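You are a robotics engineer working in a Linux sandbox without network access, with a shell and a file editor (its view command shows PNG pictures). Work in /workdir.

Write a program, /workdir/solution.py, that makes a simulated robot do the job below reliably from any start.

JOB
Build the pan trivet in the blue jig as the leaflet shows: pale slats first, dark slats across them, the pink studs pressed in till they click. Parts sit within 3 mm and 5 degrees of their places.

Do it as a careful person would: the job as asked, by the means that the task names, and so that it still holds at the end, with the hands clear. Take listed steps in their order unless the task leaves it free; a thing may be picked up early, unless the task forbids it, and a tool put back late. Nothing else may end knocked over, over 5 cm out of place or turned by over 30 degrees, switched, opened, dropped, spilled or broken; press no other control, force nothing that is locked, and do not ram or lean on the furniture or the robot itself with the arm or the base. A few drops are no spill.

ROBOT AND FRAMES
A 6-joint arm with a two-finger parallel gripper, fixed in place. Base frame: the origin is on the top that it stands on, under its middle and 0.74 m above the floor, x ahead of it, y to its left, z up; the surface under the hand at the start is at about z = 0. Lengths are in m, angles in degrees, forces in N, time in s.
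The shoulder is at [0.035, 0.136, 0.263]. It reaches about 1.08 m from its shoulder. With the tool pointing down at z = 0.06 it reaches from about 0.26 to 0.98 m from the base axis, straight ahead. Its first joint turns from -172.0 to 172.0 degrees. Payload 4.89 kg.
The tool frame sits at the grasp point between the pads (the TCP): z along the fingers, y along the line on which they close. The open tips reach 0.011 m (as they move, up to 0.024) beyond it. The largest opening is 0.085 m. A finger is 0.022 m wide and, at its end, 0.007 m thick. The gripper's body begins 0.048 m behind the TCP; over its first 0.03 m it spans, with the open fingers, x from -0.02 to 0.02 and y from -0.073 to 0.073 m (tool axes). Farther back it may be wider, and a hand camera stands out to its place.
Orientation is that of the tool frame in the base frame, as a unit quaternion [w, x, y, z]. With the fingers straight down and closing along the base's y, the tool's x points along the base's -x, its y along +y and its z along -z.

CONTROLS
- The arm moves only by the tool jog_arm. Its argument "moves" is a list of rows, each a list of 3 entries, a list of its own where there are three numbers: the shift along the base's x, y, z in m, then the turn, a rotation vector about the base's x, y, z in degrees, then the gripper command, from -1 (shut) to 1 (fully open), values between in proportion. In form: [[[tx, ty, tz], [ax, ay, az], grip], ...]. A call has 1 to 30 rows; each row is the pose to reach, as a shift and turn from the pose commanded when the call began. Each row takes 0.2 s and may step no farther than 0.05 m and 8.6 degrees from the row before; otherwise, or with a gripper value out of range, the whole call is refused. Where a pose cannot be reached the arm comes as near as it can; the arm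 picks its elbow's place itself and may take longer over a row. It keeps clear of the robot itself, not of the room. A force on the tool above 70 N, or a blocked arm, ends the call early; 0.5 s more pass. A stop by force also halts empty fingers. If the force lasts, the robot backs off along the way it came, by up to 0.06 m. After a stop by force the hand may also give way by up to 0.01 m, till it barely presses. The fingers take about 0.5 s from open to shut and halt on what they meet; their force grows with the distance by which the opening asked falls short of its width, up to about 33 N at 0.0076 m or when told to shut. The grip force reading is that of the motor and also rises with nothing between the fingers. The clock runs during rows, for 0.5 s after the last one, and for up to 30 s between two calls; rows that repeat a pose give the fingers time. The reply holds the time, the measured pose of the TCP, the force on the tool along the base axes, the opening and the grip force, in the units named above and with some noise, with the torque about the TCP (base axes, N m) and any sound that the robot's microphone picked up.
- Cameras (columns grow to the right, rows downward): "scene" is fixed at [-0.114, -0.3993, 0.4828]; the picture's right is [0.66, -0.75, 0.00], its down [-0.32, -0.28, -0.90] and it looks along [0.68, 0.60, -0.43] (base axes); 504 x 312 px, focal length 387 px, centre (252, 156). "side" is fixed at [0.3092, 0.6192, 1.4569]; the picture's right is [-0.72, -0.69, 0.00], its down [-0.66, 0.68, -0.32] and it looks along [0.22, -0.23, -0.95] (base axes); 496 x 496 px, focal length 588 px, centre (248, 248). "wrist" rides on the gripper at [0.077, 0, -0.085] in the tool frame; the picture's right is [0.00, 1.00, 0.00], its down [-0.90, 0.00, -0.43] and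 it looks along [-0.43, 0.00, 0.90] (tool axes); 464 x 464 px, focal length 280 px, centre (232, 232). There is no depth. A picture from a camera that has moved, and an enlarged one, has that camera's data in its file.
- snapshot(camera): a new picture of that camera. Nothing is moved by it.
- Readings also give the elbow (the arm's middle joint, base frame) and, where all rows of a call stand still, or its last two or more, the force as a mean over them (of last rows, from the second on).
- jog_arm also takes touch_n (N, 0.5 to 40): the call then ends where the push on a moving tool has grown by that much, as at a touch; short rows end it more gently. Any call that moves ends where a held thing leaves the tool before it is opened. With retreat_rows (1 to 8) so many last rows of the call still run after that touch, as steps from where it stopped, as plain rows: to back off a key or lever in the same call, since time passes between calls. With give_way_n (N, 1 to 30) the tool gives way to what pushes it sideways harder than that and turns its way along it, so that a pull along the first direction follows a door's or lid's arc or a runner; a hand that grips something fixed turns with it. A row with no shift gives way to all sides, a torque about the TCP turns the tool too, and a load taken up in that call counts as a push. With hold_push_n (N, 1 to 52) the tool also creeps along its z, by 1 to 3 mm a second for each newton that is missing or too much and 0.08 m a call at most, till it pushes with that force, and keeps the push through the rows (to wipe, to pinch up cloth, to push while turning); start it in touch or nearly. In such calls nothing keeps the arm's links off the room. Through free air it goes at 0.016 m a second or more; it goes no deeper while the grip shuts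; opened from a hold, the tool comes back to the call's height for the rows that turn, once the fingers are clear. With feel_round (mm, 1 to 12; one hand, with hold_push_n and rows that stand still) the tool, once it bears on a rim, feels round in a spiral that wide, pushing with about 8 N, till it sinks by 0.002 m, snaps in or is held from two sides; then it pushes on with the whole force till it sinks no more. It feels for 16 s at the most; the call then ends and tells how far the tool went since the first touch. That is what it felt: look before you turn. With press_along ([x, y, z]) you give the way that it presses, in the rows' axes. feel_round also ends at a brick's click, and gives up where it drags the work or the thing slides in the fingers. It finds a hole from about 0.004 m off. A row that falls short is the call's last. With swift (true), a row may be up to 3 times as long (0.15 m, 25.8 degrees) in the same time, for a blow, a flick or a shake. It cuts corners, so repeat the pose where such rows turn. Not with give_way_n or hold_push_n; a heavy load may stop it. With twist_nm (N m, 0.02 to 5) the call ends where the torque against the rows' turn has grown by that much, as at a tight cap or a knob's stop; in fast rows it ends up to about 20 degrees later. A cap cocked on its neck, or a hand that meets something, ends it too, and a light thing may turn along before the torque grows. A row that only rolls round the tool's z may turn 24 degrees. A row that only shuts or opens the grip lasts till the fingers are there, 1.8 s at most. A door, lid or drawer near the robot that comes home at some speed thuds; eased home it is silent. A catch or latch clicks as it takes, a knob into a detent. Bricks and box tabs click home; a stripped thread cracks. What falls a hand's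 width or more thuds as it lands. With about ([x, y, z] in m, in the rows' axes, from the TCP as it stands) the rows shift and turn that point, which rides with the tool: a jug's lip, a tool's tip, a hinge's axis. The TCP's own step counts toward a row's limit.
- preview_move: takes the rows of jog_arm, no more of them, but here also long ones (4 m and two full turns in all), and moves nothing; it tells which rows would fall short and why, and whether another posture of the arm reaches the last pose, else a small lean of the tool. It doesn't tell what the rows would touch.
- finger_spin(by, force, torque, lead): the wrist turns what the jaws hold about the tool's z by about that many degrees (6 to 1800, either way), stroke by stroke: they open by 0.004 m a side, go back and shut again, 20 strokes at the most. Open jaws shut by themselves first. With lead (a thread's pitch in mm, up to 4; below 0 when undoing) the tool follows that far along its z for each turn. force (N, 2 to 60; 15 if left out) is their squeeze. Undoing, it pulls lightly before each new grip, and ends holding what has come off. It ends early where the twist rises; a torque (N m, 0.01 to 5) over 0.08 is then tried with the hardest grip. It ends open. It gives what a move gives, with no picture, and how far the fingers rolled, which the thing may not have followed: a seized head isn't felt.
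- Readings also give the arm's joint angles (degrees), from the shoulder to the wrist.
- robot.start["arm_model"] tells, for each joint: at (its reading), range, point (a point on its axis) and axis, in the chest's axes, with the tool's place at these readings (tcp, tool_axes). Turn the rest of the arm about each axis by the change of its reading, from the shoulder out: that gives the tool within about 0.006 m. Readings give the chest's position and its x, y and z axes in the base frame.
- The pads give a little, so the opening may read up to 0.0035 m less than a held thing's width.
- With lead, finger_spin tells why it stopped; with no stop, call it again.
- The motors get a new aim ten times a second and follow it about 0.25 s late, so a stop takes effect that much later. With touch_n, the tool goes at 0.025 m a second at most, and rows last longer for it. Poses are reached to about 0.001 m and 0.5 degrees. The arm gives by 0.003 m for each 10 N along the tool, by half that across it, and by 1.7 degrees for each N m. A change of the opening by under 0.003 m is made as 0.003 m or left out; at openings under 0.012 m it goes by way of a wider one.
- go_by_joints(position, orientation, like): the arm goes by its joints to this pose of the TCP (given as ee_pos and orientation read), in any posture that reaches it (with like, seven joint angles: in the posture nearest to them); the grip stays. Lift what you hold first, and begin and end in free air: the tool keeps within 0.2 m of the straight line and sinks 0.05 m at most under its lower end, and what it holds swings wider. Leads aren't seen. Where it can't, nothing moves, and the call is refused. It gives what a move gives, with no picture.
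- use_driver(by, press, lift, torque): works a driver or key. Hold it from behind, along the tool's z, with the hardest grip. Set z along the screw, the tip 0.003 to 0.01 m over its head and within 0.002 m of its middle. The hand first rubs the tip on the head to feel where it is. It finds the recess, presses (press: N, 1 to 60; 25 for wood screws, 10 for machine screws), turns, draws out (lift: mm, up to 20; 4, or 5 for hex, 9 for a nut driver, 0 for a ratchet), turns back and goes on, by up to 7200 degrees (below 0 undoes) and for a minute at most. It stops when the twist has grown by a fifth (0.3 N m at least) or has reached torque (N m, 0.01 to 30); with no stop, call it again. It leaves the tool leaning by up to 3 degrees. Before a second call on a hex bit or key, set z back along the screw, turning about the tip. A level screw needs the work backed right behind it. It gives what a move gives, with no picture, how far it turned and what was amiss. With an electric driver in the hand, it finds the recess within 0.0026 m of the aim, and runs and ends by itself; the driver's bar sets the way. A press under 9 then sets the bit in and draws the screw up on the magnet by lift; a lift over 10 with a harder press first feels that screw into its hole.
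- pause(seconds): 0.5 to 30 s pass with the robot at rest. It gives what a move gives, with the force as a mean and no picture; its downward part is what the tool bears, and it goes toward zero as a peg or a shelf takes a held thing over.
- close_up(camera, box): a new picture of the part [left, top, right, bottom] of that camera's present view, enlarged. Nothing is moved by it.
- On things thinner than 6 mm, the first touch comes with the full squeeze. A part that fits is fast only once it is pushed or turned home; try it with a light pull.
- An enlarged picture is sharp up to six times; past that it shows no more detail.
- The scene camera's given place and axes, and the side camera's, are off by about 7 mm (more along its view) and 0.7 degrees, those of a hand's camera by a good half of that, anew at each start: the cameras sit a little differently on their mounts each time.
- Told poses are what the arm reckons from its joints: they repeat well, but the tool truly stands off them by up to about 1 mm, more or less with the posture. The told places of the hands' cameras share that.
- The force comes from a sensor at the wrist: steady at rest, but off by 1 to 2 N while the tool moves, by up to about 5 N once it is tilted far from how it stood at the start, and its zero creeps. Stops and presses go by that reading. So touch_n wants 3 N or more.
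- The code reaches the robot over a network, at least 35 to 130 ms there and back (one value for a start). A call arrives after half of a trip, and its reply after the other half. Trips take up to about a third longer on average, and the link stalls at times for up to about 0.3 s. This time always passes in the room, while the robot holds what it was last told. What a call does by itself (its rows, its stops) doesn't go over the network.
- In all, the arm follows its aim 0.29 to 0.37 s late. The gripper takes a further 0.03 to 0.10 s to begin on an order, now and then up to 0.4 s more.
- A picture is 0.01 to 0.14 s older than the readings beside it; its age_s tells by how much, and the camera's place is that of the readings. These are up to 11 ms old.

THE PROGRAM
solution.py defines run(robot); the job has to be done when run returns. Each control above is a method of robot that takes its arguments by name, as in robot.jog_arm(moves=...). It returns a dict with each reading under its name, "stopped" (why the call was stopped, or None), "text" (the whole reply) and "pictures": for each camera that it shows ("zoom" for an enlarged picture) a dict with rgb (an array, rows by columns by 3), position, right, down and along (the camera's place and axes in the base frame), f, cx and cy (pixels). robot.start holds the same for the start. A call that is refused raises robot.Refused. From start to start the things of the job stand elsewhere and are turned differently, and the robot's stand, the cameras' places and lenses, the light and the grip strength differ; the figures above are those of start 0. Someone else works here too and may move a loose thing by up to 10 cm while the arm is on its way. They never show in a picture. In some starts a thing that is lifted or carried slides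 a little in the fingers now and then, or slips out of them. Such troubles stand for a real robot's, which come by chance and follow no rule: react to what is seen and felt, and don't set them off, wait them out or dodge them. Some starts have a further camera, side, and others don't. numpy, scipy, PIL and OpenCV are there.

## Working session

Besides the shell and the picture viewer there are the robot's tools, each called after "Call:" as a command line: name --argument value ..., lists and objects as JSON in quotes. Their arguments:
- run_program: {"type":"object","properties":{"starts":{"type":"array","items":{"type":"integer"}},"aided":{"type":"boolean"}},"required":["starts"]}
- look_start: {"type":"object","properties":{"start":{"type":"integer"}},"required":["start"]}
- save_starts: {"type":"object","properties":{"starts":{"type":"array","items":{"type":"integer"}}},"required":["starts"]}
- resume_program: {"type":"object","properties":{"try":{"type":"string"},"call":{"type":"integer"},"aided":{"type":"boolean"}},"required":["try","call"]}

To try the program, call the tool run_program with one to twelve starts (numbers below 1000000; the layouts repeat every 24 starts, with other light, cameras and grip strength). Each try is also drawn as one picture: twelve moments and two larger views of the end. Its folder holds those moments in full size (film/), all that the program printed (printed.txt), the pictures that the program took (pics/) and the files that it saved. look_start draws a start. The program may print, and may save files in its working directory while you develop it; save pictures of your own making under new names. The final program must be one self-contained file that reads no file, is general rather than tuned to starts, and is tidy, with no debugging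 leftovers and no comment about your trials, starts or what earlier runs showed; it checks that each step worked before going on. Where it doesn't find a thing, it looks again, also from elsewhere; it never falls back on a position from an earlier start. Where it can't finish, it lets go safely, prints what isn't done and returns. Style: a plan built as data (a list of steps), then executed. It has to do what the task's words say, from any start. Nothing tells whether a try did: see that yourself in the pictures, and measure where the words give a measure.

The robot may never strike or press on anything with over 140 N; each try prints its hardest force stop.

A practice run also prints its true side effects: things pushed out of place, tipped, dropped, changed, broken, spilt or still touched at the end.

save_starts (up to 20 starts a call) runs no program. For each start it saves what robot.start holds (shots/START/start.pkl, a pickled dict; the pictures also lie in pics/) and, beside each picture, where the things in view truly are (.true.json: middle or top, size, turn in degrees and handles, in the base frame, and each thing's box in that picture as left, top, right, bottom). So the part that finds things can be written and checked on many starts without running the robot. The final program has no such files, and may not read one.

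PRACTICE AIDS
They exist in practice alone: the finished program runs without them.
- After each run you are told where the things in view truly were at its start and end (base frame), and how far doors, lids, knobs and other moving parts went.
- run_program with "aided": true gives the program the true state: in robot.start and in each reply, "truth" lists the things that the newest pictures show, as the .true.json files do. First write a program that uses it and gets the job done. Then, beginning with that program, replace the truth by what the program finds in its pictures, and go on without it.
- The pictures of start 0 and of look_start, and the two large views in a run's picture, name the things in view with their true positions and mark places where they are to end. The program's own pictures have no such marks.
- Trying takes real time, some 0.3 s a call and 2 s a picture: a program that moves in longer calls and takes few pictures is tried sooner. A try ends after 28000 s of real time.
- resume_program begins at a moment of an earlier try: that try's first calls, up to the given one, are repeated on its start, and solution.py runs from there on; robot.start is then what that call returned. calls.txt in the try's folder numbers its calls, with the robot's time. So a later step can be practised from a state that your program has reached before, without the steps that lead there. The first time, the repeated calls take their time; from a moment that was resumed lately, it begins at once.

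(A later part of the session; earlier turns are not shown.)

```bash
cd /workdir && cat dev/src/e_grasp.py dev/src/g_plan.py; cat dev/hooks.py dev/st.py dev/show.py dev/sum.sh; cat dev/ed.py
```

```text
# ---------------------------------------------------------------- choosing grasps

PAD_HALF = 11
FINGERS_BACK = DOWN @ shift(z=-fingertip(0))
WAY_IN, WAY_UP = shift(z=-50), 15 * MM * UP


@dataclass
class Grasps:
    """Tool poses in a part's frame, with a cost for each."""
    poses: np.ndarray
    costs: np.ndarray


@dataclass
class Pick:
    """How to take a part and where to: the tool's pose on it, and that pose in the part's frame once held."""
    tool: np.ndarray
    opening: float
    grasp: np.ndarray
    goal: np.ndarray


def slat_grasps(slat, sides):
    """Grasps on a slat's teeth from these sides (degrees round it). The camera is to be over its near end."""
    depths = (14, 7) if slat.colour == "pale" or len(sides) > 1 else (7, 5)
    spots = [s for s in (-60, -20, 20, 60) if abs(s) < slat.size / 2]
    side, along, pitch, depth = grid(sides, spots, np.arange(-50, 51, 10), depths)
    top = np.where(side % 180, SLAT_WIDTH, SLAT_HEIGHT) / 2
    height = top - depth + PAD_HALF * np.abs(np.sin(np.radians(pitch)))
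    grasps = turn("x", side) @ shift(along, 0, height) @ turn("y", pitch) @ FINGERS_BACK
    cameras = grasps @ CAMERA
    end = (inv(cameras) @ shift(-slat.size / 2))[:, :3, 3]
    unseen = (end[:, 1] / end[:, 2] < -0.7) | (end[:, 1] / end[:, 2] > 0)
    beyond = cameras[:, 0, 3] < -slat.size / 2 * MM
    return Grasps(grasps, np.abs(along) / 25 + np.abs(pitch) / 8 + 3 * (depth < depths[0]) + 8 * unseen + 2 * beyond)


def fitting_grasps(part):
    """The grasps with which a part can be put into its seat.

    A stud is held across its head with its pin left free. A lying one is taken with the tool
    leaning one way, and set in with it leaning the other way."""
    if not part.is_stud:
        return slat_grasps(part, [0])
    if part.pose[2, 2] > 0.9:
        spin, lean = grid(np.arange(0, 360, 15), (0, 15, 30))
        tips = turn("z", spin) @ shift(-5.0 * (lean > 0), 0, 2 + PAD_HALF * np.sin(np.radians(lean)))
        return Grasps(tips @ turn("y", lean) @ FINGERS_BACK, lean / 8)
    lean, flip = grid((30, 37, 45, 52, 60), (0, 180))
    tips = shift(PAD_HALF * np.cos(np.radians(lean)) + 1.2 - HEAD_RADIUS, 0, PAD_HALF * np.sin(np.radians(lean)) - 3.5)
    return Grasps(tips @ turn("y", lean) @ turn("z", flip) @ FINGERS_BACK, np.abs(lean - 45) / 10)


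def carrying_grasps(part):
    """Grasps that hold a part anyhow, to turn it over or to move it to a place with more room."""
    if not part.is_stud:
        return slat_grasps(part, [0, 90, 180, 270])
    spin, lean, slide, depth = grid(np.arange(0, 360, 7.5), np.arange(-60, 61, 15), (-7, -4, 0, 4, 7), (2, 5))
    middle = place(part.pose, np.array([0, 0, 3 * MM]))
    level = frame(turn("z", heading(part.pose @ turn("z", 90.0)))[:3, :3], middle)
    tools = level @ turn("z", spin) @ turn("y", lean) @ shift(slide, 0, -depth) @ FINGERS_BACK
    awry = np.abs(np.sin(np.radians(2 * spin))) * 4 + np.abs(np.cos(np.radians(spin)))
    return Grasps(inv(part.pose) @ tools, awry + np.abs(lean) / 15 + np.abs(slide) / 6 + (depth < 5))


def stances(part):
    """Poses from which a part may be taken alike, with a cost for each.

    A slat that is gripped with the tool rolled sideways rights itself between the pads."""
    if part.is_stud:
        return part.pose[None], np.zeros(1)
    spin, roll = grid((0, 180), (0, -8, 8, -15, 15, -22, 22))
    pivot = moved(part.pose, 6 * MM * UP)
    return pivot @ turn("x", roll) @ inv(pivot) @ part.pose @ turn("z", spin), np.abs(roll) / 4


def lean_of(poses):
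    return np.degrees(np.arccos(np.clip(-poses[..., 2, 2], -1, 1)))


def crowding(gaps):
    """The cost of passing so near to things."""
    return np.where(gaps < 0.6 * MM, np.inf, 1.5 * np.maximum(4 - gaps / MM, 0))


def effort(start, poses):
    """The cost of the joints' way from one pose to each of the others."""
    return np.abs(solve_arm(poses)[0] - solve_arm(start[None])[0]).max(-1) / 150


# ---------------------------------------------------------------- the plan

PALE_SEATS = [Seat("pale", LONG, 0, y) for y in (0, 40, -40)] + [Seat("pale", SHORT, 0, y) for y in (80, -80)]
DARK_SEATS = [Seat("dark", LONG, x, 0) for x in (0, 40, -40)] + [Seat("dark", SHORT, x, 0) for x in (80, -80)]
STUD_SEATS = [Seat("pink", 0, x, y) for y in (60, -60) for x in (0, 40, -40)]


@dataclass(frozen=True)
class Step:
    """One step of the job. It counts as done while its seat, or else its name, is in the job's `done`."""
    name: str
    action: Callable
    seat: Seat = None
    needed_by_later_steps: bool = True
    tries: int = 6

    @property
    def result(self):
        return self.seat or self.name

    def carry_out(self, job):
        self.action(job, *[self.seat] if self.seat else [])
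        job.done.add(self.result)


FIND_PARTS = Step("find the loose parts", Job.survey, tries=12)
PLAN = [Step("find the jig", Job.find_jig),
        Step("map the table", Job.map_room),
        FIND_PARTS,
        *[Step(f"lay the {seat}", Job.lay_slat, seat) for seat in PALE_SEATS],
        Step("check the pale slats", Job.inspect),
        *[Step(f"lay the {seat}", Job.lay_slat, seat) for seat in DARK_SEATS],
        Step("check the dark slats", Job.inspect),
        *[Step(f"press in the {seat}", Job.press_in_stud, seat, needed_by_later_steps=False) for seat in STUD_SEATS],
        Step("check the trivet", Job.inspect)]


def next_step(job, failures):
    """The first step that is not done and has tries left, unless one that it needs has been given up."""
    for step in PLAN:
        if step.result not in job.done:
            if failures[step] < step.tries:
                return step
            if step.needed_by_later_steps:
                break
    return None


def run(robot):
    job, failures = Job(robot, PALE_SEATS + DARK_SEATS + STUD_SEATS), Counter()
    while step := next_step(job, failures):
        try:
            step.carry_out(job)
        except (Trouble, robot.Refused) as trouble:
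            print(f"{step.name}: {trouble}")
            failures[step] += 1
            job.done.discard(FIND_PARTS.result)
    job.withdraw()
    left = [step.name for step in PLAN if step.result not in job.done]
    print("not done: " + "; ".join(left) if left else "the trivet is built")
# development hooks: logs pictures, fits and calls
import pickle,time,sys,traceback
import main as M
from main import *
np.set_printoptions(precision=1,suppress=True,linewidth=200)
LOG=[]; OUT=None; T0=time.time()
def say(*a): print(*a,file=OUT,flush=True)
def six(T): return np.r_[T[:3,3]*1000,np.degrees(rotation_vector(T[:3,:3]))]
def who(n=2): 
    f=sys._getframe(n); o=[]
    while f and len(o)<3:
        if f.f_code.co_filename.endswith('main.py') and f.f_code.co_name not in('follow','straight','<lambda>'): o.append(f.f_code.co_name)
        f=f.f_back
    return '<'.join(o)
JOB=[None]
RESUME=None
def install():
    global OUT; OUT=open('trace.txt','w')
    J=M.Job; init=J.__init__
    def i2(s,*a):
        JOB[0]=s
        if not RESUME: return init(s,*a)
        run,call=RESUME; d=pickle.loads(pickle.load(open(f'/workdir/runs/{run}/states.pkl','rb'))[call]); CALLS[0]=call
        arm=M.Arm.__new__(M.Arm); arm.__dict__.update(d['arm'],robot=a[0]); s.__dict__.update(d,robot=a[0],arm=arm)
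    J.__init__=i2
    vi=M.View.__init__
    def v2(s,eye,pic,p,w):
        vi(s,eye,pic,p,w); s.idx=len(LOG); LOG.append(dict(tag=who(),pic=pic,p=np.array(p),w=w,fits=[],truth=TRUTH[0]))
    M.View.__init__=v2
    tr=M.track
    def t2(views,part,*a,**k):
        P,q=tr(views,part,*a,**k); w=who()
        for v in views: LOG[v.idx]['fits'].append((part.colour,part.size,part.pose.copy(),P,q,w))
        if 'list_parts' not in w and not w.startswith(('locate_','inspect')): say('    track',views[0].idx,w,part.colour,part.size,'d',six(inv(part.pose)@P),'q%.2f'%q,'at',(inv(JOB[0].jig)@P)[:3,3]*1000)
        return P,q
    M.track=t2
    lh=J.look_in_hand
    def lh2(s):
        lh(s)
        if TRUTH[0] and s.held.is_stud:
            P=s.arm.pose@inv(s.grasp); mid=place(P,np.array([0,0,.001])); T=[t for t in TRUTH[0] if 'stud' in t['name']]
            if T:
                t=min(T,key=lambda t:length(np.array(t['centre'])-mid)); R=s.jig[:3,:3]
                o='      TRUE-est stud (jig axes) %s tilt %s toolx %s'%((np.array(t['centre'])-mid)@R*1000,t.get('tilt'),s.arm.pose[:3,2]@R)
                D=[t for t in TRUTH[0] if 'long dark' in t['name']]
                for seat,p in s.built.items():
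                    if seat.kind==('dark',210) and abs(place(inv(s.jig),mid)[0]*1000-seat.x)<10 and D:
                        t=min(D,key=lambda t:length(np.array(t['centre'])-p.pose[:3,3])); o+=' slat %s'%((np.array(t['centre'])-p.pose[:3,3])@R*1000)
                say(o)
    J.look_in_hand=lh2
    fo=M.Arm.follow
    def f2(s,poses,**kw):
        r=fo(s,poses,**kw); w=who()
        if r or kw or w.startswith('grip') or 'heard' in s.reply['text'] or w.startswith('rise<fit_stud'):
            say('    t%.0f'%s.reply['time_s'],w,'err',(s.pose-poses[-1])[:3,3]*1000,'F',np.array(s.reply['force']),'w%.1f'%s.width,(r or '')[:70],s.reply['text'].partition('heard:')[2].partition('\n')[0])
        return r
    M.Arm.follow=f2
    ch=J.choose
    def c2(s,part,*a,**k):
        t=time.time(); p=ch(s,part,*a,**k)
        if p is None: say('    choose None',part.colour,(inv(s.jig)@part.pose)[:3,3]*1000)
        else: say('    choose',part.colour,'open',p.opening,'lean %.0f/%.0f'%(np.degrees(np.arccos(np.clip(-p.tool[2,2],-1,1))),np.degrees(np.arccos(np.clip(-(p.goal@p.grasp)[2,2],-1,1)))),'camup %.1f'%p.tool[2,0],'tip',place(p.grasp,np.array([0,0,.0237]))*1000,'t%.1f'%(time.time()-t))
        return p
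    J.choose=c2
    lp=J.list_parts
    def l2(s,views):
        lp(s,views); say('    parts',[v.idx for v in views],' '.join('%s%d(%.0f,%.0f,%.0f)%d'%(p.colour[:2],p.size,*((inv(s.jig)@p.pose)[:3,3]*1000),p.sure) for p in s.loose))
    J.list_parts=l2
    tv=J.travel
    def tv2(s,goal):
        try: tv(s,goal)
        except M.Trouble as e:
            say('    TRAVEL',e,'goal',six(goal),'is',six(s.arm.pose),'ang %.1f'%angle(goal,s.arm.pose),'q',solve_arm(goal[None])[0][0],s.arm.reply['text'][:900].replace('\n',' | ')); raise
    J.travel=tv2
    def wrapex(ex):
        def ex2(s,p):
            r=ex(s,p); say('    examined',len(LOG)-1,p.kind,six(inv(s.jig)@p.pose),'z',p.pose[2,:3],p.sure,r); return r
        return ex2
    J.examine_stud=wrapex(J.examine_stud); J.examine_slat=wrapex(J.examine_slat)
    ins=J.inspect
    def in2(s):
        try: ins(s)
        finally: say('    inspect',len(LOG)-1,' '.join('%s(%.1f,%.1f)%.2f'%(c[:2],*(inv(P0)@P)[:2,3]*1000,q) for c,_,P0,P,q,w in LOG[-1]['fits']))
    J.inspect=in2
    co=M.Step.carry_out
    def co2(st,job):
        say('STEP',st.name,'t%.0f real%.0f'%(job.arm.reply['time_s'],time.time()-T0),'call',CALLS[0])
        d=dict(job.__dict__); d.pop('robot'); d['views']=[]; d['arm']={k:v for k,v in job.arm.__dict__.items() if k!='robot'}; d['lens']={k:(v if k!='rgb' else v*0) for k,v in d['lens'].items()}
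        STATES[CALLS[0]]=pickle.dumps(d)
        try: co(st,job)
        except Exception as e: say('TROUBLE',e,'call',CALLS[0]); raise
    M.Step.carry_out=co2
CALLS=[0]; TRUTH=[None]; STATES={}
class Count:
    def __init__(s,r): s.r=r
    def __getattr__(s,n):
        a=getattr(s.r,n)
        if n in('jog_arm','snapshot','close_up','pause','preview_move'):
            def f(**k):
                CALLS[0]+=1; r=a(**k); TRUTH[0]=r.get('truth'); return r
            return f
        return a
def run(robot):
    install()
    try: M.run(Count(robot))
    finally:
        j=JOB[0]; say('END t%.0f real%.0f'%(j.arm.reply['time_s'],time.time()-T0),'mount',six(inv(CAMERA)@j.eye.mount))
        pickle.dump(STATES,open('states.pkl','wb')); pickle.dump(LOG,open('log.pkl','wb')); pickle.dump(dict(jig=j.jig,mount=j.eye.mount,tint=j.eye.tint,room=(j.room.frames,j.room.halves),tall=(j.tall.frames,j.tall.halves)),open('state.pkl','wb'))
import sys,pickle; sys.path.insert(0,'/workdir/dev')
import main as M
from main import *
np.set_printoptions(precision=1,suppress=True,linewidth=200)
def state(run,call):
    S=pickle.load(open(f'/workdir/runs/{run}/states.pkl','rb')); d=pickle.loads(S[call])
    j=Job.__new__(Job); arm=Arm.__new__(Arm); arm.__dict__.update(d['arm']); j.__dict__.update(d,arm=arm); return j
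import sys; sys.path.insert(0,'/workdir/dev')
from off1 import *
from off5 import draw,sheet
def load2(run):
    L,V,eye=load(run); S=pickle.load(open(f'/workdir/runs/{run}/state.pkl','rb')); eye.mount,eye.tint=S['mount'],S['tint']
    for i,v in enumerate(V): v.screen(Boxes(*S['tall'])); v.idx=i
    return L,V,eye,S
def pic(L,V,i,last=True):
    im=L[i]['pic']['rgb'].copy(); F=L[i]['fits']
    if L[i]['tag'].startswith('picture<exam'): F=F[-1:]
    for c,s,P0,P,q,w in F:
        if len(F)<3: draw(V[i],Part(c,s,P0),im,(0,0,255))
        draw(V[i],Part(c,s,P),im)
    cv2.putText(im,f"{i} {L[i]['tag'][8:]} "+(' %.2f'%F[-1][4] if F else ''),(5,20),0,0.55,(255,255,0),1,cv2.LINE_AA); return im
if __name__=='__main__':
    ims=[]
    for a in sys.argv[3:]:
        run,idx=a.split(':'); L,V,eye,S=load2(run)
        ims+=[pic(L,V,int(i)) for i in idx.split(',')]
    sheet(ims,int(sys.argv[1]),float(sys.argv[2]))
#!/bin/bash
# short summary of runs: dev/sum.sh 019
for d in /workdir/runs/$1_*; do echo "== $(basename $d) $(grep -a '^END' $d/trace.txt) feel=$(grep -ac 'sank\|feel' $d/trace.txt)"; cut -c1-170 $d/printed.txt | uniq -c; done
def sub(p,a,b,n=1):
    s=open(p).read(); assert s.count(a)>=1,(p,a); s=s.replace(a,b) if n==0 else s.replace(a,b,n); open(p,'w').write(s)
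def between(p,a,b,new):
    s=open(p).read(); i=s.index(a); j=s.index(b,i+1) if b else len(s); open(p,'w').write(s[:i]+new+s[j:])
A,B,C,D,GR,F,G=['/workdir/dev/src/'+n for n in('a_geom.py','b_arm.py','c_parts.py','d_vision.py','e_grasp.py','f_job.py','g_plan.py')]
```

```bash
cd /workdir && python3 dev/show.py 3 1.0 020_start4:24,25,26,27,28,29 && tail -40 runs/020_start7/trace.txt | cut -c1-260 | head -60; grep -an "short pale slat at (0, -80)" runs/020_start7/trace.txt
```

```text
    t223 insert<lay_slat<carry_out err [ 0.2 -1.   9.1] F [ 2.8  2.7 -0.5] w16.1 stopped in row 13: the force on the tool changed by as much as was ask 
    t232 insert<lay_slat<carry_out err [ 0.   0.1 -0.8] F [1.6 1.7 0.2] w16.1 stopped in row 2: it sank and bears again, or is held from two sides;  
    track 27 look_in_hand<insert<lay_slat pale 130 d [ 1.   0.  -1.2  0.2 -1.8 -0.3] q1.00 at [  1.6 -80.1  59.9]
    t238 insert<lay_slat<carry_out err [ 0.7 -2.   9. ] F [1.8 1.2 1.5] w16.1 stopped in row 14: the force on the tool changed by as much as was ask 
    t247 insert<lay_slat<carry_out err [-0.7  0.8 -1.1] F [2.5 1.2 0.5] w16.1 stopped in row 2: it sank and bears again, or is held from two sides;  
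    track 28 look_in_hand<insert<lay_slat pale 130 d [-0.3 -0.   0.3 -0.  -2.   0.1] q0.98 at [  0.7 -81.   60.6]
    t253 insert<lay_slat<carry_out err [ 0.6 -0.3 10.7] F [2.5 0.4 0.8] w16.1 stopped in row 13: the force on the tool changed by as much as was ask 
    t263 insert<lay_slat<carry_out err [ 0.2 -1.8 -1.9] F [2.2 1.9 1.1] w16.1 stopped in row 2: it sank and bears again, or is held from two sides;  
TROUBLE the part does not find its way into the seat call 121
STEP find the loose parts t265 real284 call 121
    t276 put_down<empty_hand<survey err [ 0.3 -0.2  3.9] F [-2.6 -1.3  1.1] w16.1 stopped in row 10: the force on the tool changed by as much as was ask 
    t278 grip<let_go<put_down err [0. 0. 0.] F [-3.  -1.5  1. ] w25.3  
    parts [29, 30, 31, 32, 33] da210(285,34,11)1 da130(323,24,11)1 da130(160,64,11)1 da210(224,35,11)1 da210(366,21,11)1 pi0(37,-142,7)0 pi0(-273,-200,7)0 pi0(-121,173,7)0 pi0(-260,-99,17)0 pi0(196,-198,7)0 pi0(432,187,7)0
    parts [29, 30, 31, 32, 33, 34, 35, 36, 37, 38, 39, 40, 41] da210(285,34,11)1 da130(323,24,11)1 da130(160,64,11)1 da210(224,35,11)1 da210(366,21,11)1 pi0(37,-142,7)0 pi0(-260,-99,17)0 pi0(-120,174,7)0 pi0(-273,-200,7)0 pi0(196,-198,7)0 pi0(433,188,7)0
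STEP lay the short pale slat at (0, -80) t337 real359 call 154
TROUBLE no part for it is in sight call 154
STEP find the loose parts t337 real359 call 154
    parts [42, 43, 44, 45, 46] da210(285,34,11)1 da130(323,24,11)1 da130(160,64,11)1 da210(224,35,11)1 da210(366,21,11)1 pi0(37,-143,7)0 pi0(-273,-199,7)0 pi0(-121,173,7)0 pi0(-260,-99,17)0 pi0(432,188,7)0 pi0(196,-198,7)0
    parts [42, 43, 44, 45, 46, 47, 48, 49, 50, 51, 52, 53, 54] da210(285,34,11)1 da130(323,24,11)1 da130(160,64,11)1 da210(224,35,11)1 da210(366,21,11)1 pi0(36,-142,7)0 pi0(-260,-99,17)0 pi0(-121,173,7)0 pi0(-273,-200,7)0 pi0(196,-198,7)0 pi0(432,188,7)0
STEP lay the short pale slat at (0, -80) t402 real420 call 181
TROUBLE no part for it is in sight call 181
STEP find the loose parts t402 real420 call 181
    parts [55, 56, 57, 58, 59] da210(285,34,11)1 da130(323,24,11)1 da130(160,64,11)1 da210(224,35,11)1 da210(366,21,11)1 pi0(37,-142,7)0 pi0(-121,173,7)0 pi0(-273,-200,7)0 pi0(-260,-100,17)0 pi0(195,-197,7)0 pi0(432,188,7)0
    parts [55, 56, 57, 58, 59, 60, 61, 62, 63, 64, 65, 66, 67] da210(285,34,11)1 da130(323,24,11)1 da130(160,64,11)1 da210(224,35,11)1 da210(366,21,11)1 pi0(37,-142,7)0 pi0(-121,173,7)0 pi0(-260,-100,17)0 pi0(-274,-200,7)0 pi0(195,-197,7)0 pi0(432,188,7)0
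STEP lay the short pale slat at (0, -80) t466 real480 call 208
TROUBLE no part for it is in sight call 208
STEP find the loose parts t466 real480 call 208
    parts [68, 69, 70, 71, 72] da210(285,34,11)1 da130(323,24,11)1 da130(160,64,11)1 da210(224,35,11)1 da210(366,21,11)1 pi0(36,-142,7)0 pi0(-273,-200,7)0 pi0(-121,173,7)0 pi0(-260,-99,17)0 pi0(196,-197,7)0 pi0(432,188,7)0
    parts [68, 69, 70, 71, 72, 73, 74, 75, 76, 77, 78, 79, 80] da210(285,34,11)1 da130(323,24,11)1 da130(160,64,11)1 da210(224,35,11)1 da210(366,21,11)1 pi0(37,-142,7)0 pi0(-121,173,7)0 pi0(-260,-99,17)0 pi0(-273,-200,7)0 pi0(196,-197,7)0 pi0(432,188,7)0
STEP lay the short pale slat at (0, -80) t532 real543 call 235
TROUBLE no part for it is in sight call 235
STEP find the loose parts t532 real543 call 235
    parts [81, 82, 83, 84, 85] da210(285,34,11)1 da130(323,24,11)1 da130(160,64,11)1 da210(224,35,11)1 da210(366,21,11)1 pi0(37,-143,7)0 pi0(-273,-200,7)0 pi0(-260,-99,17)0 pi0(-121,174,7)0 pi0(432,188,7)0 pi0(196,-198,7)0
    parts [81, 82, 83, 84, 85, 86, 87, 88, 89, 90, 91, 92, 93] da210(285,34,11)1 da130(323,24,11)1 da130(160,64,11)1 da210(224,35,11)1 da210(366,21,11)1 pi0(37,-143,7)0 pi0(-260,-99,17)0 pi0(-121,173,7)0 pi0(-273,-200,7)0 pi0(196,-198,7)0 pi0(432,188,7)0
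STEP lay the short pale slat at (0, -80) t597 real603 call 262
TROUBLE no part for it is in sight call 262
STEP find the loose parts t597 real603 call 262
    parts [94, 95, 96, 97, 98] da210(285,34,11)1 da130(323,24,11)1 da130(160,64,11)1 da210(224,35,11)1 da210(366,21,11)1 pi0(37,-142,7)0 pi0(-121,173,7)0 pi0(-273,-200,7)0 pi0(-260,-99,17)0 pi0(432,188,7)0 pi0(195,-198,7)0
    parts [94, 95, 96, 97, 98, 99, 100, 101, 102, 103, 104, 105, 106] da210(285,34,11)1 da130(323,24,11)1 da130(160,64,11)1 da210(224,35,11)1 da210(366,21,11)1 pi0(37,-142,7)0 pi0(-121,173,7)0 pi0(-260,-99,17)0 pi0(195,-198,7)0 pi0(-273,-200,7)0 pi0(433,188,7)
END t671 real669 mount [-0.9 -0.5 -0.9 -0.3 -0.1  0.4]
46:STEP lay the short pale slat at (0, -80) t202 real211 call 99
67:STEP lay the short pale slat at (0, -80) t337 real359 call 154
72:STEP lay the short pale slat at (0, -80) t402 real420 call 181
77:STEP lay the short pale slat at (0, -80) t466 real480 call 208
82:STEP lay the short pale slat at (0, -80) t532 real543 call 235
87:STEP lay the short pale slat at (0, -80) t597 real603 call 262
```

View /workdir/dev/a.png

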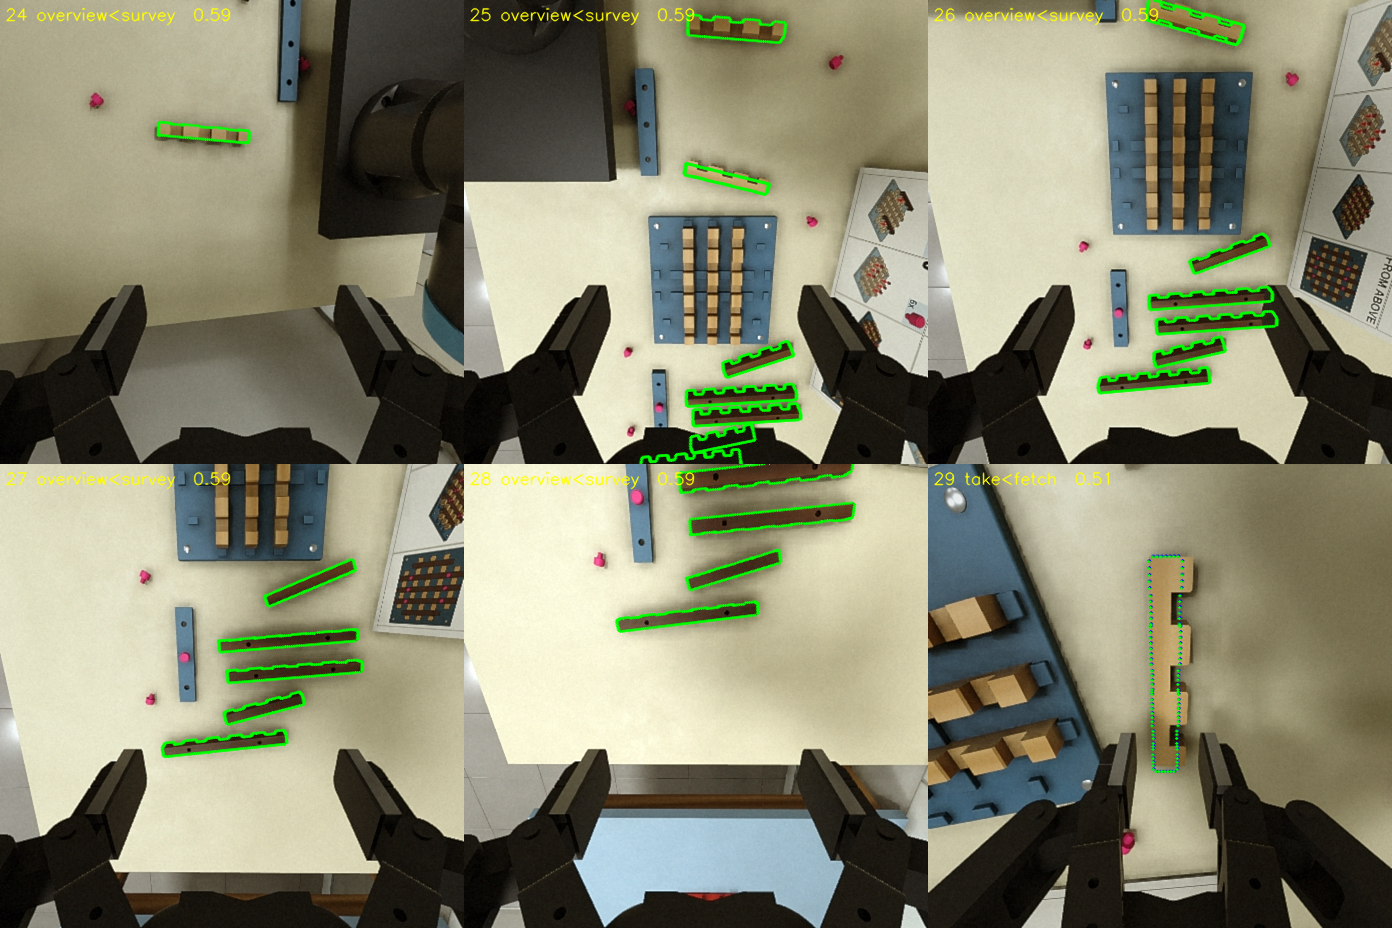

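```bash
cd /workdir && sed -n 30,62p runs/020_start7/trace.txt | cut -c1-260; python3 dev/show.py 3 1.0 020_start7:23,24,25,26,27,28
```

```text
    t147 take<fetch<lay_slat err [ 0.5  0.1 -0. ] F [ 0.  -0.7  0.3] w29.9  
    t148 grip<take<fetch err [-0.1  0.   0.1] F [-0.3 -0.6  0. ] w16.1  
    track 22 look_in_hand<insert<lay_slat pale 210 d [ 0.1 -0.2  2.2 -0.1 -0.1  0.2] q1.00 at [  0.  -39.1  62.8]
    t159 insert<lay_slat<carry_out err [0.  0.1 4.8] F [-0.4 -0.6  0.8] w16.1 stopped in row 16: the force on the tool changed by as much as was ask 
    t160 grip<let_go<lay_slat err [0. 0. 0.] F [-0.5 -0.5  0.4] w24.9  
    t168 touch_top<lay_slat<carry_out err [-0.  -0.1  8.6] F [-0.2 -0.7  1.5] w0.0 stopped in row 18: the force on the tool changed by as much as was ask 
STEP lay the short pale slat at (0, 80) t170 real180 call 83
    choose pale open 30 lean 0/0 camup -0.0 tip [20.  0. -3.] t0.5
    track 23 take<fetch<lay_slat pale 130 d [-0.4 -0.7  0.1 -0.  -0.1  0. ] q0.95 at [-208.6  116.    11.3]
    choose pale open 30 lean 0/0 camup -0.0 tip [20.  0. -3.] t0.6
    t179 take<fetch<lay_slat err [0.4 0.5 0.9] F [-0.3 -0.6  0. ] w29.9  
    t180 grip<take<fetch err [-0.1  0.   0.2] F [-0.5 -0.8  0.1] w16.1  
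    track 24 look_in_hand<insert<lay_slat pale 130 d [ 0.4 -0.3  2.3  0.1 -0.3  0.4] q0.93 at [ 0.2 79.4 62.7]
    t190 insert<lay_slat<carry_out err [ 0.3 -0.3  5.1] F [-0.5 -0.5 -0.3] w16.1 stopped in row 16: the force on the tool changed by as much as was ask 
    t192 grip<let_go<lay_slat err [ 0.  -0.1 -0.1] F [-0.4 -0.8  0.1] w24.9  
    t200 touch_top<lay_slat<carry_out err [ 0.7 -0.5  8.5] F [-0.1 -1.1  1.4] w0.0 stopped in row 18: the force on the tool changed by as much as was ask 
STEP lay the short pale slat at (0, -80) t202 real211 call 99
    choose pale open 30 lean 30/30 camup 0.5 tip [20.   0.   2.5] t0.2
    track 25 take<fetch<lay_slat pale 130 d [ 2.  -0.5  0.2  0.1  0.1  0. ] q0.86 at [-440.2  -91.5   11.2]
    choose pale open 30 lean 30/30 camup 0.5 tip [20.   0.   2.5] t0.2
    t210 take<fetch<lay_slat err [ 0.9 -0.1 -0.5] F [-1.4 -1.1  0.7] w29.9  
    t212 grip<take<fetch err [0.1 0.1 0.1] F [-1.3 -0.9  0.7] w16.1  
    track 26 look_in_hand<insert<lay_slat pale 130 d [ 0.1 -0.7  4.5  0.  -3.5  0.1] q1.03 at [  0.1 -80.5  64.7]
    t223 insert<lay_slat<carry_out err [ 0.2 -1.   9.1] F [ 2.8  2.7 -0.5] w16.1 stopped in row 13: the force on the tool changed by as much as was ask 
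    t232 insert<lay_slat<carry_out err [ 0.   0.1 -0.8] F [1.6 1.7 0.2] w16.1 stopped in row 2: it sank and bears again, or is held from two sides;  
    track 27 look_in_hand<insert<lay_slat pale 130 d [ 1.   0.  -1.2  0.2 -1.8 -0.3] q1.00 at [  1.6 -80.1  59.9]
    t238 insert<lay_slat<carry_out err [ 0.7 -2.   9. ] F [1.8 1.2 1.5] w16.1 stopped in row 14: the force on the tool changed by as much as was ask 
    t247 insert<lay_slat<carry_out err [-0.7  0.8 -1.1] F [2.5 1.2 0.5] w16.1 stopped in row 2: it sank and bears again, or is held from two sides;  
    track 28 look_in_hand<insert<lay_slat pale 130 d [-0.3 -0.   0.3 -0.  -2.   0.1] q0.98 at [  0.7 -81.   60.6]
    t253 insert<lay_slat<carry_out err [ 0.6 -0.3 10.7] F [2.5 0.4 0.8] w16.1 stopped in row 13: the force on the tool changed by as much as was ask 
    t263 insert<lay_slat<carry_out err [ 0.2 -1.8 -1.9] F [2.2 1.9 1.1] w16.1 stopped in row 2: it sank and bears again, or is held from two sides;  
TROUBLE the part does not find its way into the seat call 121
STEP find the loose parts t265 real284 call 121
```

View /workdir/dev/a.png

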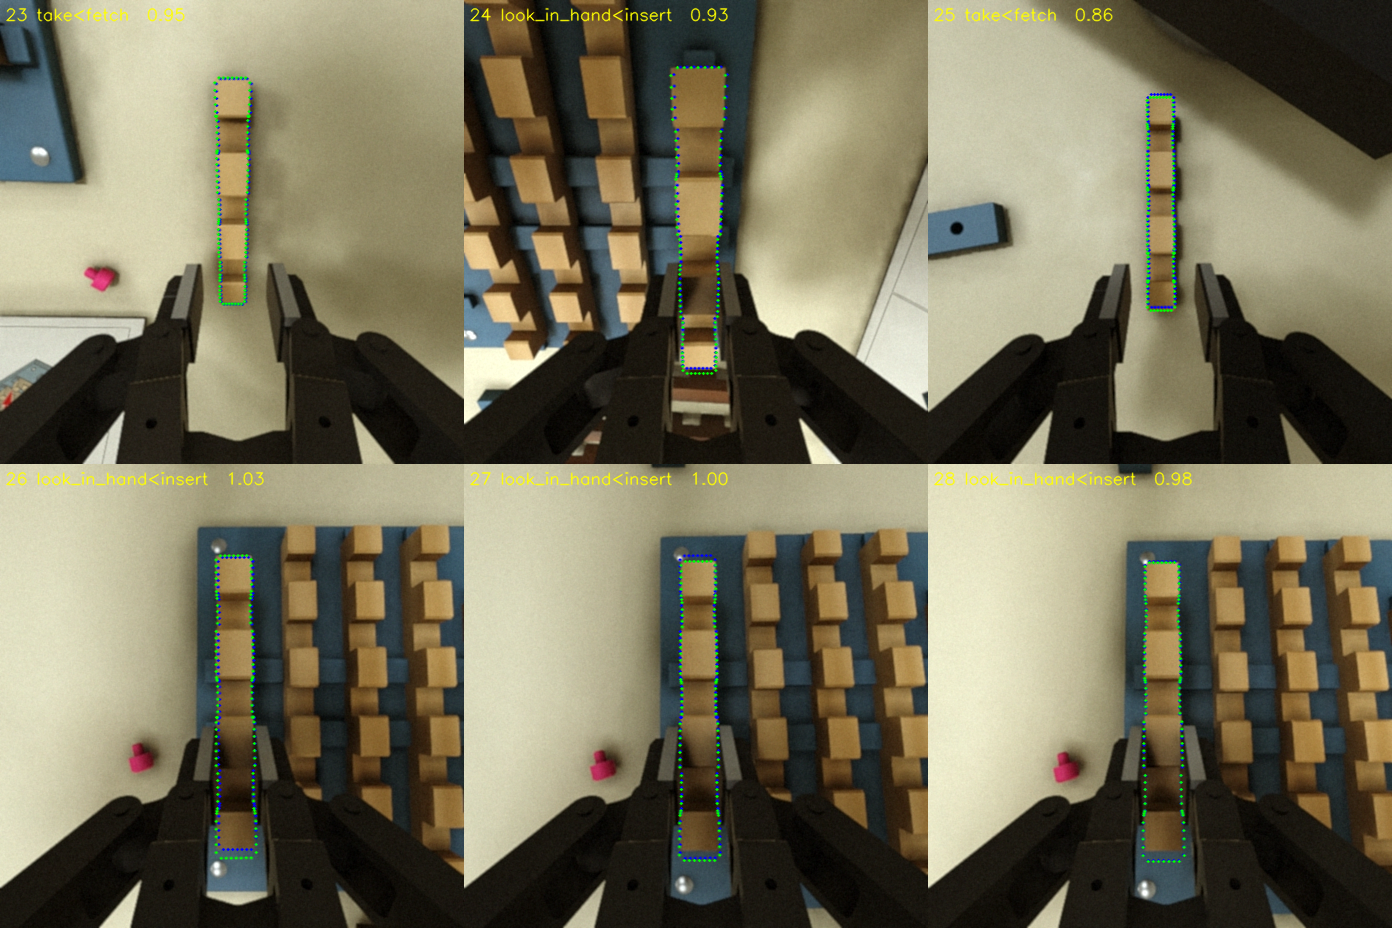

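```bash
cd /workdir && grep -a "look_in_hand" runs/01[4-9]*/trace.txt runs/020*/trace.txt | grep -av pink | sed 's/runs\///; s/\/trace.txt: *track//; s/look_in_hand<[a-z_<]*//' | awk '{print}' | cut -c1-90 | python3 -c "
import sys,re
import numpy as np
rows=[]
for l in sys.stdin:
    m=re.search(r'd \[(.*?)\] q([\d.]+)',l)
    if not m: continue
    d=np.array(m.group(1).split(),float); rows.append(d)
    if abs(d[0])>1.2 or abs(d[2]-1.3)>1.5 or abs(d[4])>1 : print(l.strip())
rows=np.array(rows); print(len(rows),np.median(rows,0),rows.std(0))
"; ls runs
```

```text
015_start1 22  pale 130 d [-0.4 -0.3 -0.6 -0.1  2.6  0.3] q0.97 at [ 0.5 80.1 53.8]
015_start2 30  dark 210 d [-0.4 -0.1 -2.2  0.   1.1 -0.2] q0.78 at [-40.3  -0.3  52.4]
015_start22 30  dark 210 d [ 0.2  1.  -0.5 -0.4  0.9 -0.4] q0.79 at [-39.1  -0.6  54.9]
015_start22 32  dark 130 d [ 0.5  0.4  0.7 -0.2  1.1 -0.1] q0.83 at [80.7 -1.7 55.9]
015_start5 33  dark 130 d [-5.2  0.1  0.5 -0.1  0.1 -0.1] q0.86 at [79.4 -4.5 55.5]
015_start5 38  dark 130 d [ 0.   0.  -0.3 -0.1  0.3  0. ] q0.88 at [81.6 -0.2 51.3]
016_start0 20  pale 210 d [ 0.9 -0.9  7.4  0.1  4.9  0.6] q0.58 at [  0.4 -41.1  62.4]
016_start0 21  pale 210 d [-0.4  0.2 -8.1 -1.4 -0.6 -0.5] q1.01 at [  0.1 -39.1  47.1]
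016_start0 23  pale 130 d [ 0.4  0.2 -1.8 -0.3 -2.6  0.5] q1.00 at [-0.3 80.3 53.6]
016_start1 18  pale 210 d [0.5 0.4 0.3 0.1 3.3 0.2] q1.00 at [ 0.4 40.1 55.4]
016_start1 25  pale 130 d [-0.  -0.1 -0.3  0.  -1.4  0.1] q0.97 at [ 0.5 79.9 54. ]
016_start1 26  pale 130 d [-0.  -0.   0.   0.1 -1.2 -0. ] q0.96 at [ 2.3 80.1 54.4]
016_start1 36  dark 210 d [-0.3 -0.1 -0.5  0.   0.3 -0. ] q0.75 at [39.8 -0.3 54. ]
016_start1 38  dark 210 d [-0.3  0.3 -0.5 -0.1  0.5 -0.1] q0.71 at [-40.4  -0.6  54.7]
016_start2 28  dark 210 d [-0.1  0.3 -0.6 -0.1  0.7 -0.1] q0.75 at [-0.7 -0.8 55.4]
016_start2 32  dark 210 d [-0.4 -0.1 -0.8  0.   0.4 -0.1] q0.74 at [39.6  1.  54.4]
017_start0 20  pale 210 d [ 0.7 -0.9  6.1 -0.1  2.5  0.4] q0.73 at [ -0.1 -40.6  61.9]
017_start0 23  pale 210 d [-0.7  0.2 -6.9 -0.7  1.3 -0.3] q1.03 at [ -2.7 -39.7  47.8]
017_start0 33  pale 130 d [ 0.9  0.1  1.1 -0.  -1.1  0.4] q0.99 at [ -0.7 -80.3  56.2]
019_start0 18  pale 210 d [-0.   0.1  0.8  0.   1.8  0. ] q1.00 at [ 0.5 40.2 61.1]
019_start0 20  pale 210 d [ 0.2 -0.7  3.7 -0.   7.5  0.4] q0.50 at [ -0.1 -41.2  63.8]
019_start0 21  pale 210 d [-0.5  0.6 -4.7  0.3  0.5 -0.4] q1.03 at [  2.4 -40.2  52.8]
019_start2 28  dark 210 d [ 0.   0.8 -0.3 -0.3  0.9 -0.1] q0.83 at [-1.   0.1 59.5]
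019_start2 30  dark 210 d [-0.3  0.4 -0.7  0.   1.  -0.2] q0.82 at [39.1  0.3 59.7]
019_start2 32  dark 210 d [-0.4  0.6 -2.3 -0.2  1.3 -0.1] q0.73 at [-40.7  -0.3  58.1]
019_start22 32  dark 210 d [ 0.2  0.8 -0.3 -0.3  0.8  0.1] q0.89 at [-38.    1.   59.7]
019_start3 24  pale 130 d [ 0.1 -0.8  1.3  0.1  1.2 -0.1] q1.01 at [ 0.1 79.1 61.6]
019_start3 26  pale 130 d [-0.1 -0.6  1.6  0.1  1.2  0.2] q1.01 at [ -0.6 -81.5  61.5]
019_start3 30  dark 210 d [ 0.  -0.7 -1.   0.2  0.9  0.3] q0.90 at [ 0.8 -0.2 58.3]
019_start3 32  dark 210 d [ 0.1 -0.4 -0.5  0.2  0.8  0.1] q0.75 at [39.6  0.4 59.1]
019_start3 34  dark 210 d [ 0.  -0.7 14.5  0.4  2.1  0.6] q0.68 at [-40.5  -0.4  74.9]
019_start3 35  dark 210 d [ 0.7  0.6 -8.9 -0.2 -3.9 -0.6] q0.90 at [-42.4  -0.8  61.8]
020_start2 34  dark 210 d [-0.3  1.  -2.2 -0.4  1.5 -0.2] q0.90 at [-0.3 -0.9 58. ]
020_start2 38  dark 210 d [-0.2  0.3 -2.3 -0.1  1.  -0.1] q0.79 at [-39.8  -0.6  58.3]
020_start3 24  pale 130 d [ 0.2 -0.6  1.4  0.   1.1 -0.3] q1.01 at [  0.4 -80.3  61.9]
020_start3 28  dark 210 d [-0.1 -0.9 -1.5  0.3  1.2 -0.1] q0.87 at [ 1.2 -0.1 58.7]
020_start3 30  dark 210 d [-0.  -1.2 -1.9  0.4  1.2  0.2] q0.84 at [40.7  0.4 58.1]
020_start3 32  dark 210 d [ 2.   0.6  1.8  0.5  0.3 -1.9] q0.62 at [-40.6   2.4  62. ]
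020_start3 33  dark 210 d [-2.7 -0.6 -1.7 -0.2 -1.1  1.2] q0.66 at [-39.6  -2.6  67.3]
020_start7 26  pale 130 d [ 0.1 -0.7  4.5  0.  -3.5  0.1] q1.03 at [  0.1 -80.5  64.7]
020_start7 27  pale 130 d [ 1.   0.  -1.2  0.2 -1.8 -0.3] q1.00 at [  1.6 -80.1  59.9]
020_start7 28  pale 130 d [-0.3 -0.   0.3 -0.  -2.   0.1] q0.98 at [  0.7 -81.   60.6]
220 [0.  0.1 0.7 0.  0.2 0. ] [0.50305575 0.46792226 1.77749104 0.20590658 0.9564953  0.25351414]
003_start22
004_start22
005_start22
006_start14
006_start4
007_start4
008_start22
009_start22
010_start22
011_start22
012_start22
013_start0
013_start1
013_start13
013_start14
013_start19
013_start21
013_start22
013_start23
013_start3
013_start4
013_start7
013_start8
014_start0
015_start1
015_start2
015_start22
015_start5
016_start0
016_start1
016_start2
016_start22
017_start0
017_start22
018_start22
019_start0
019_start2
019_start22
019_start3
020_start2
020_start22
020_start3
020_start4
020_start7
020_start8
```

```bash
cd /workdir && python3 dev/show.py 3 1.0 019_start0:20,21 019_start3:34 020_start3:32,33 020_start2:34
```

```text
(no output)
```

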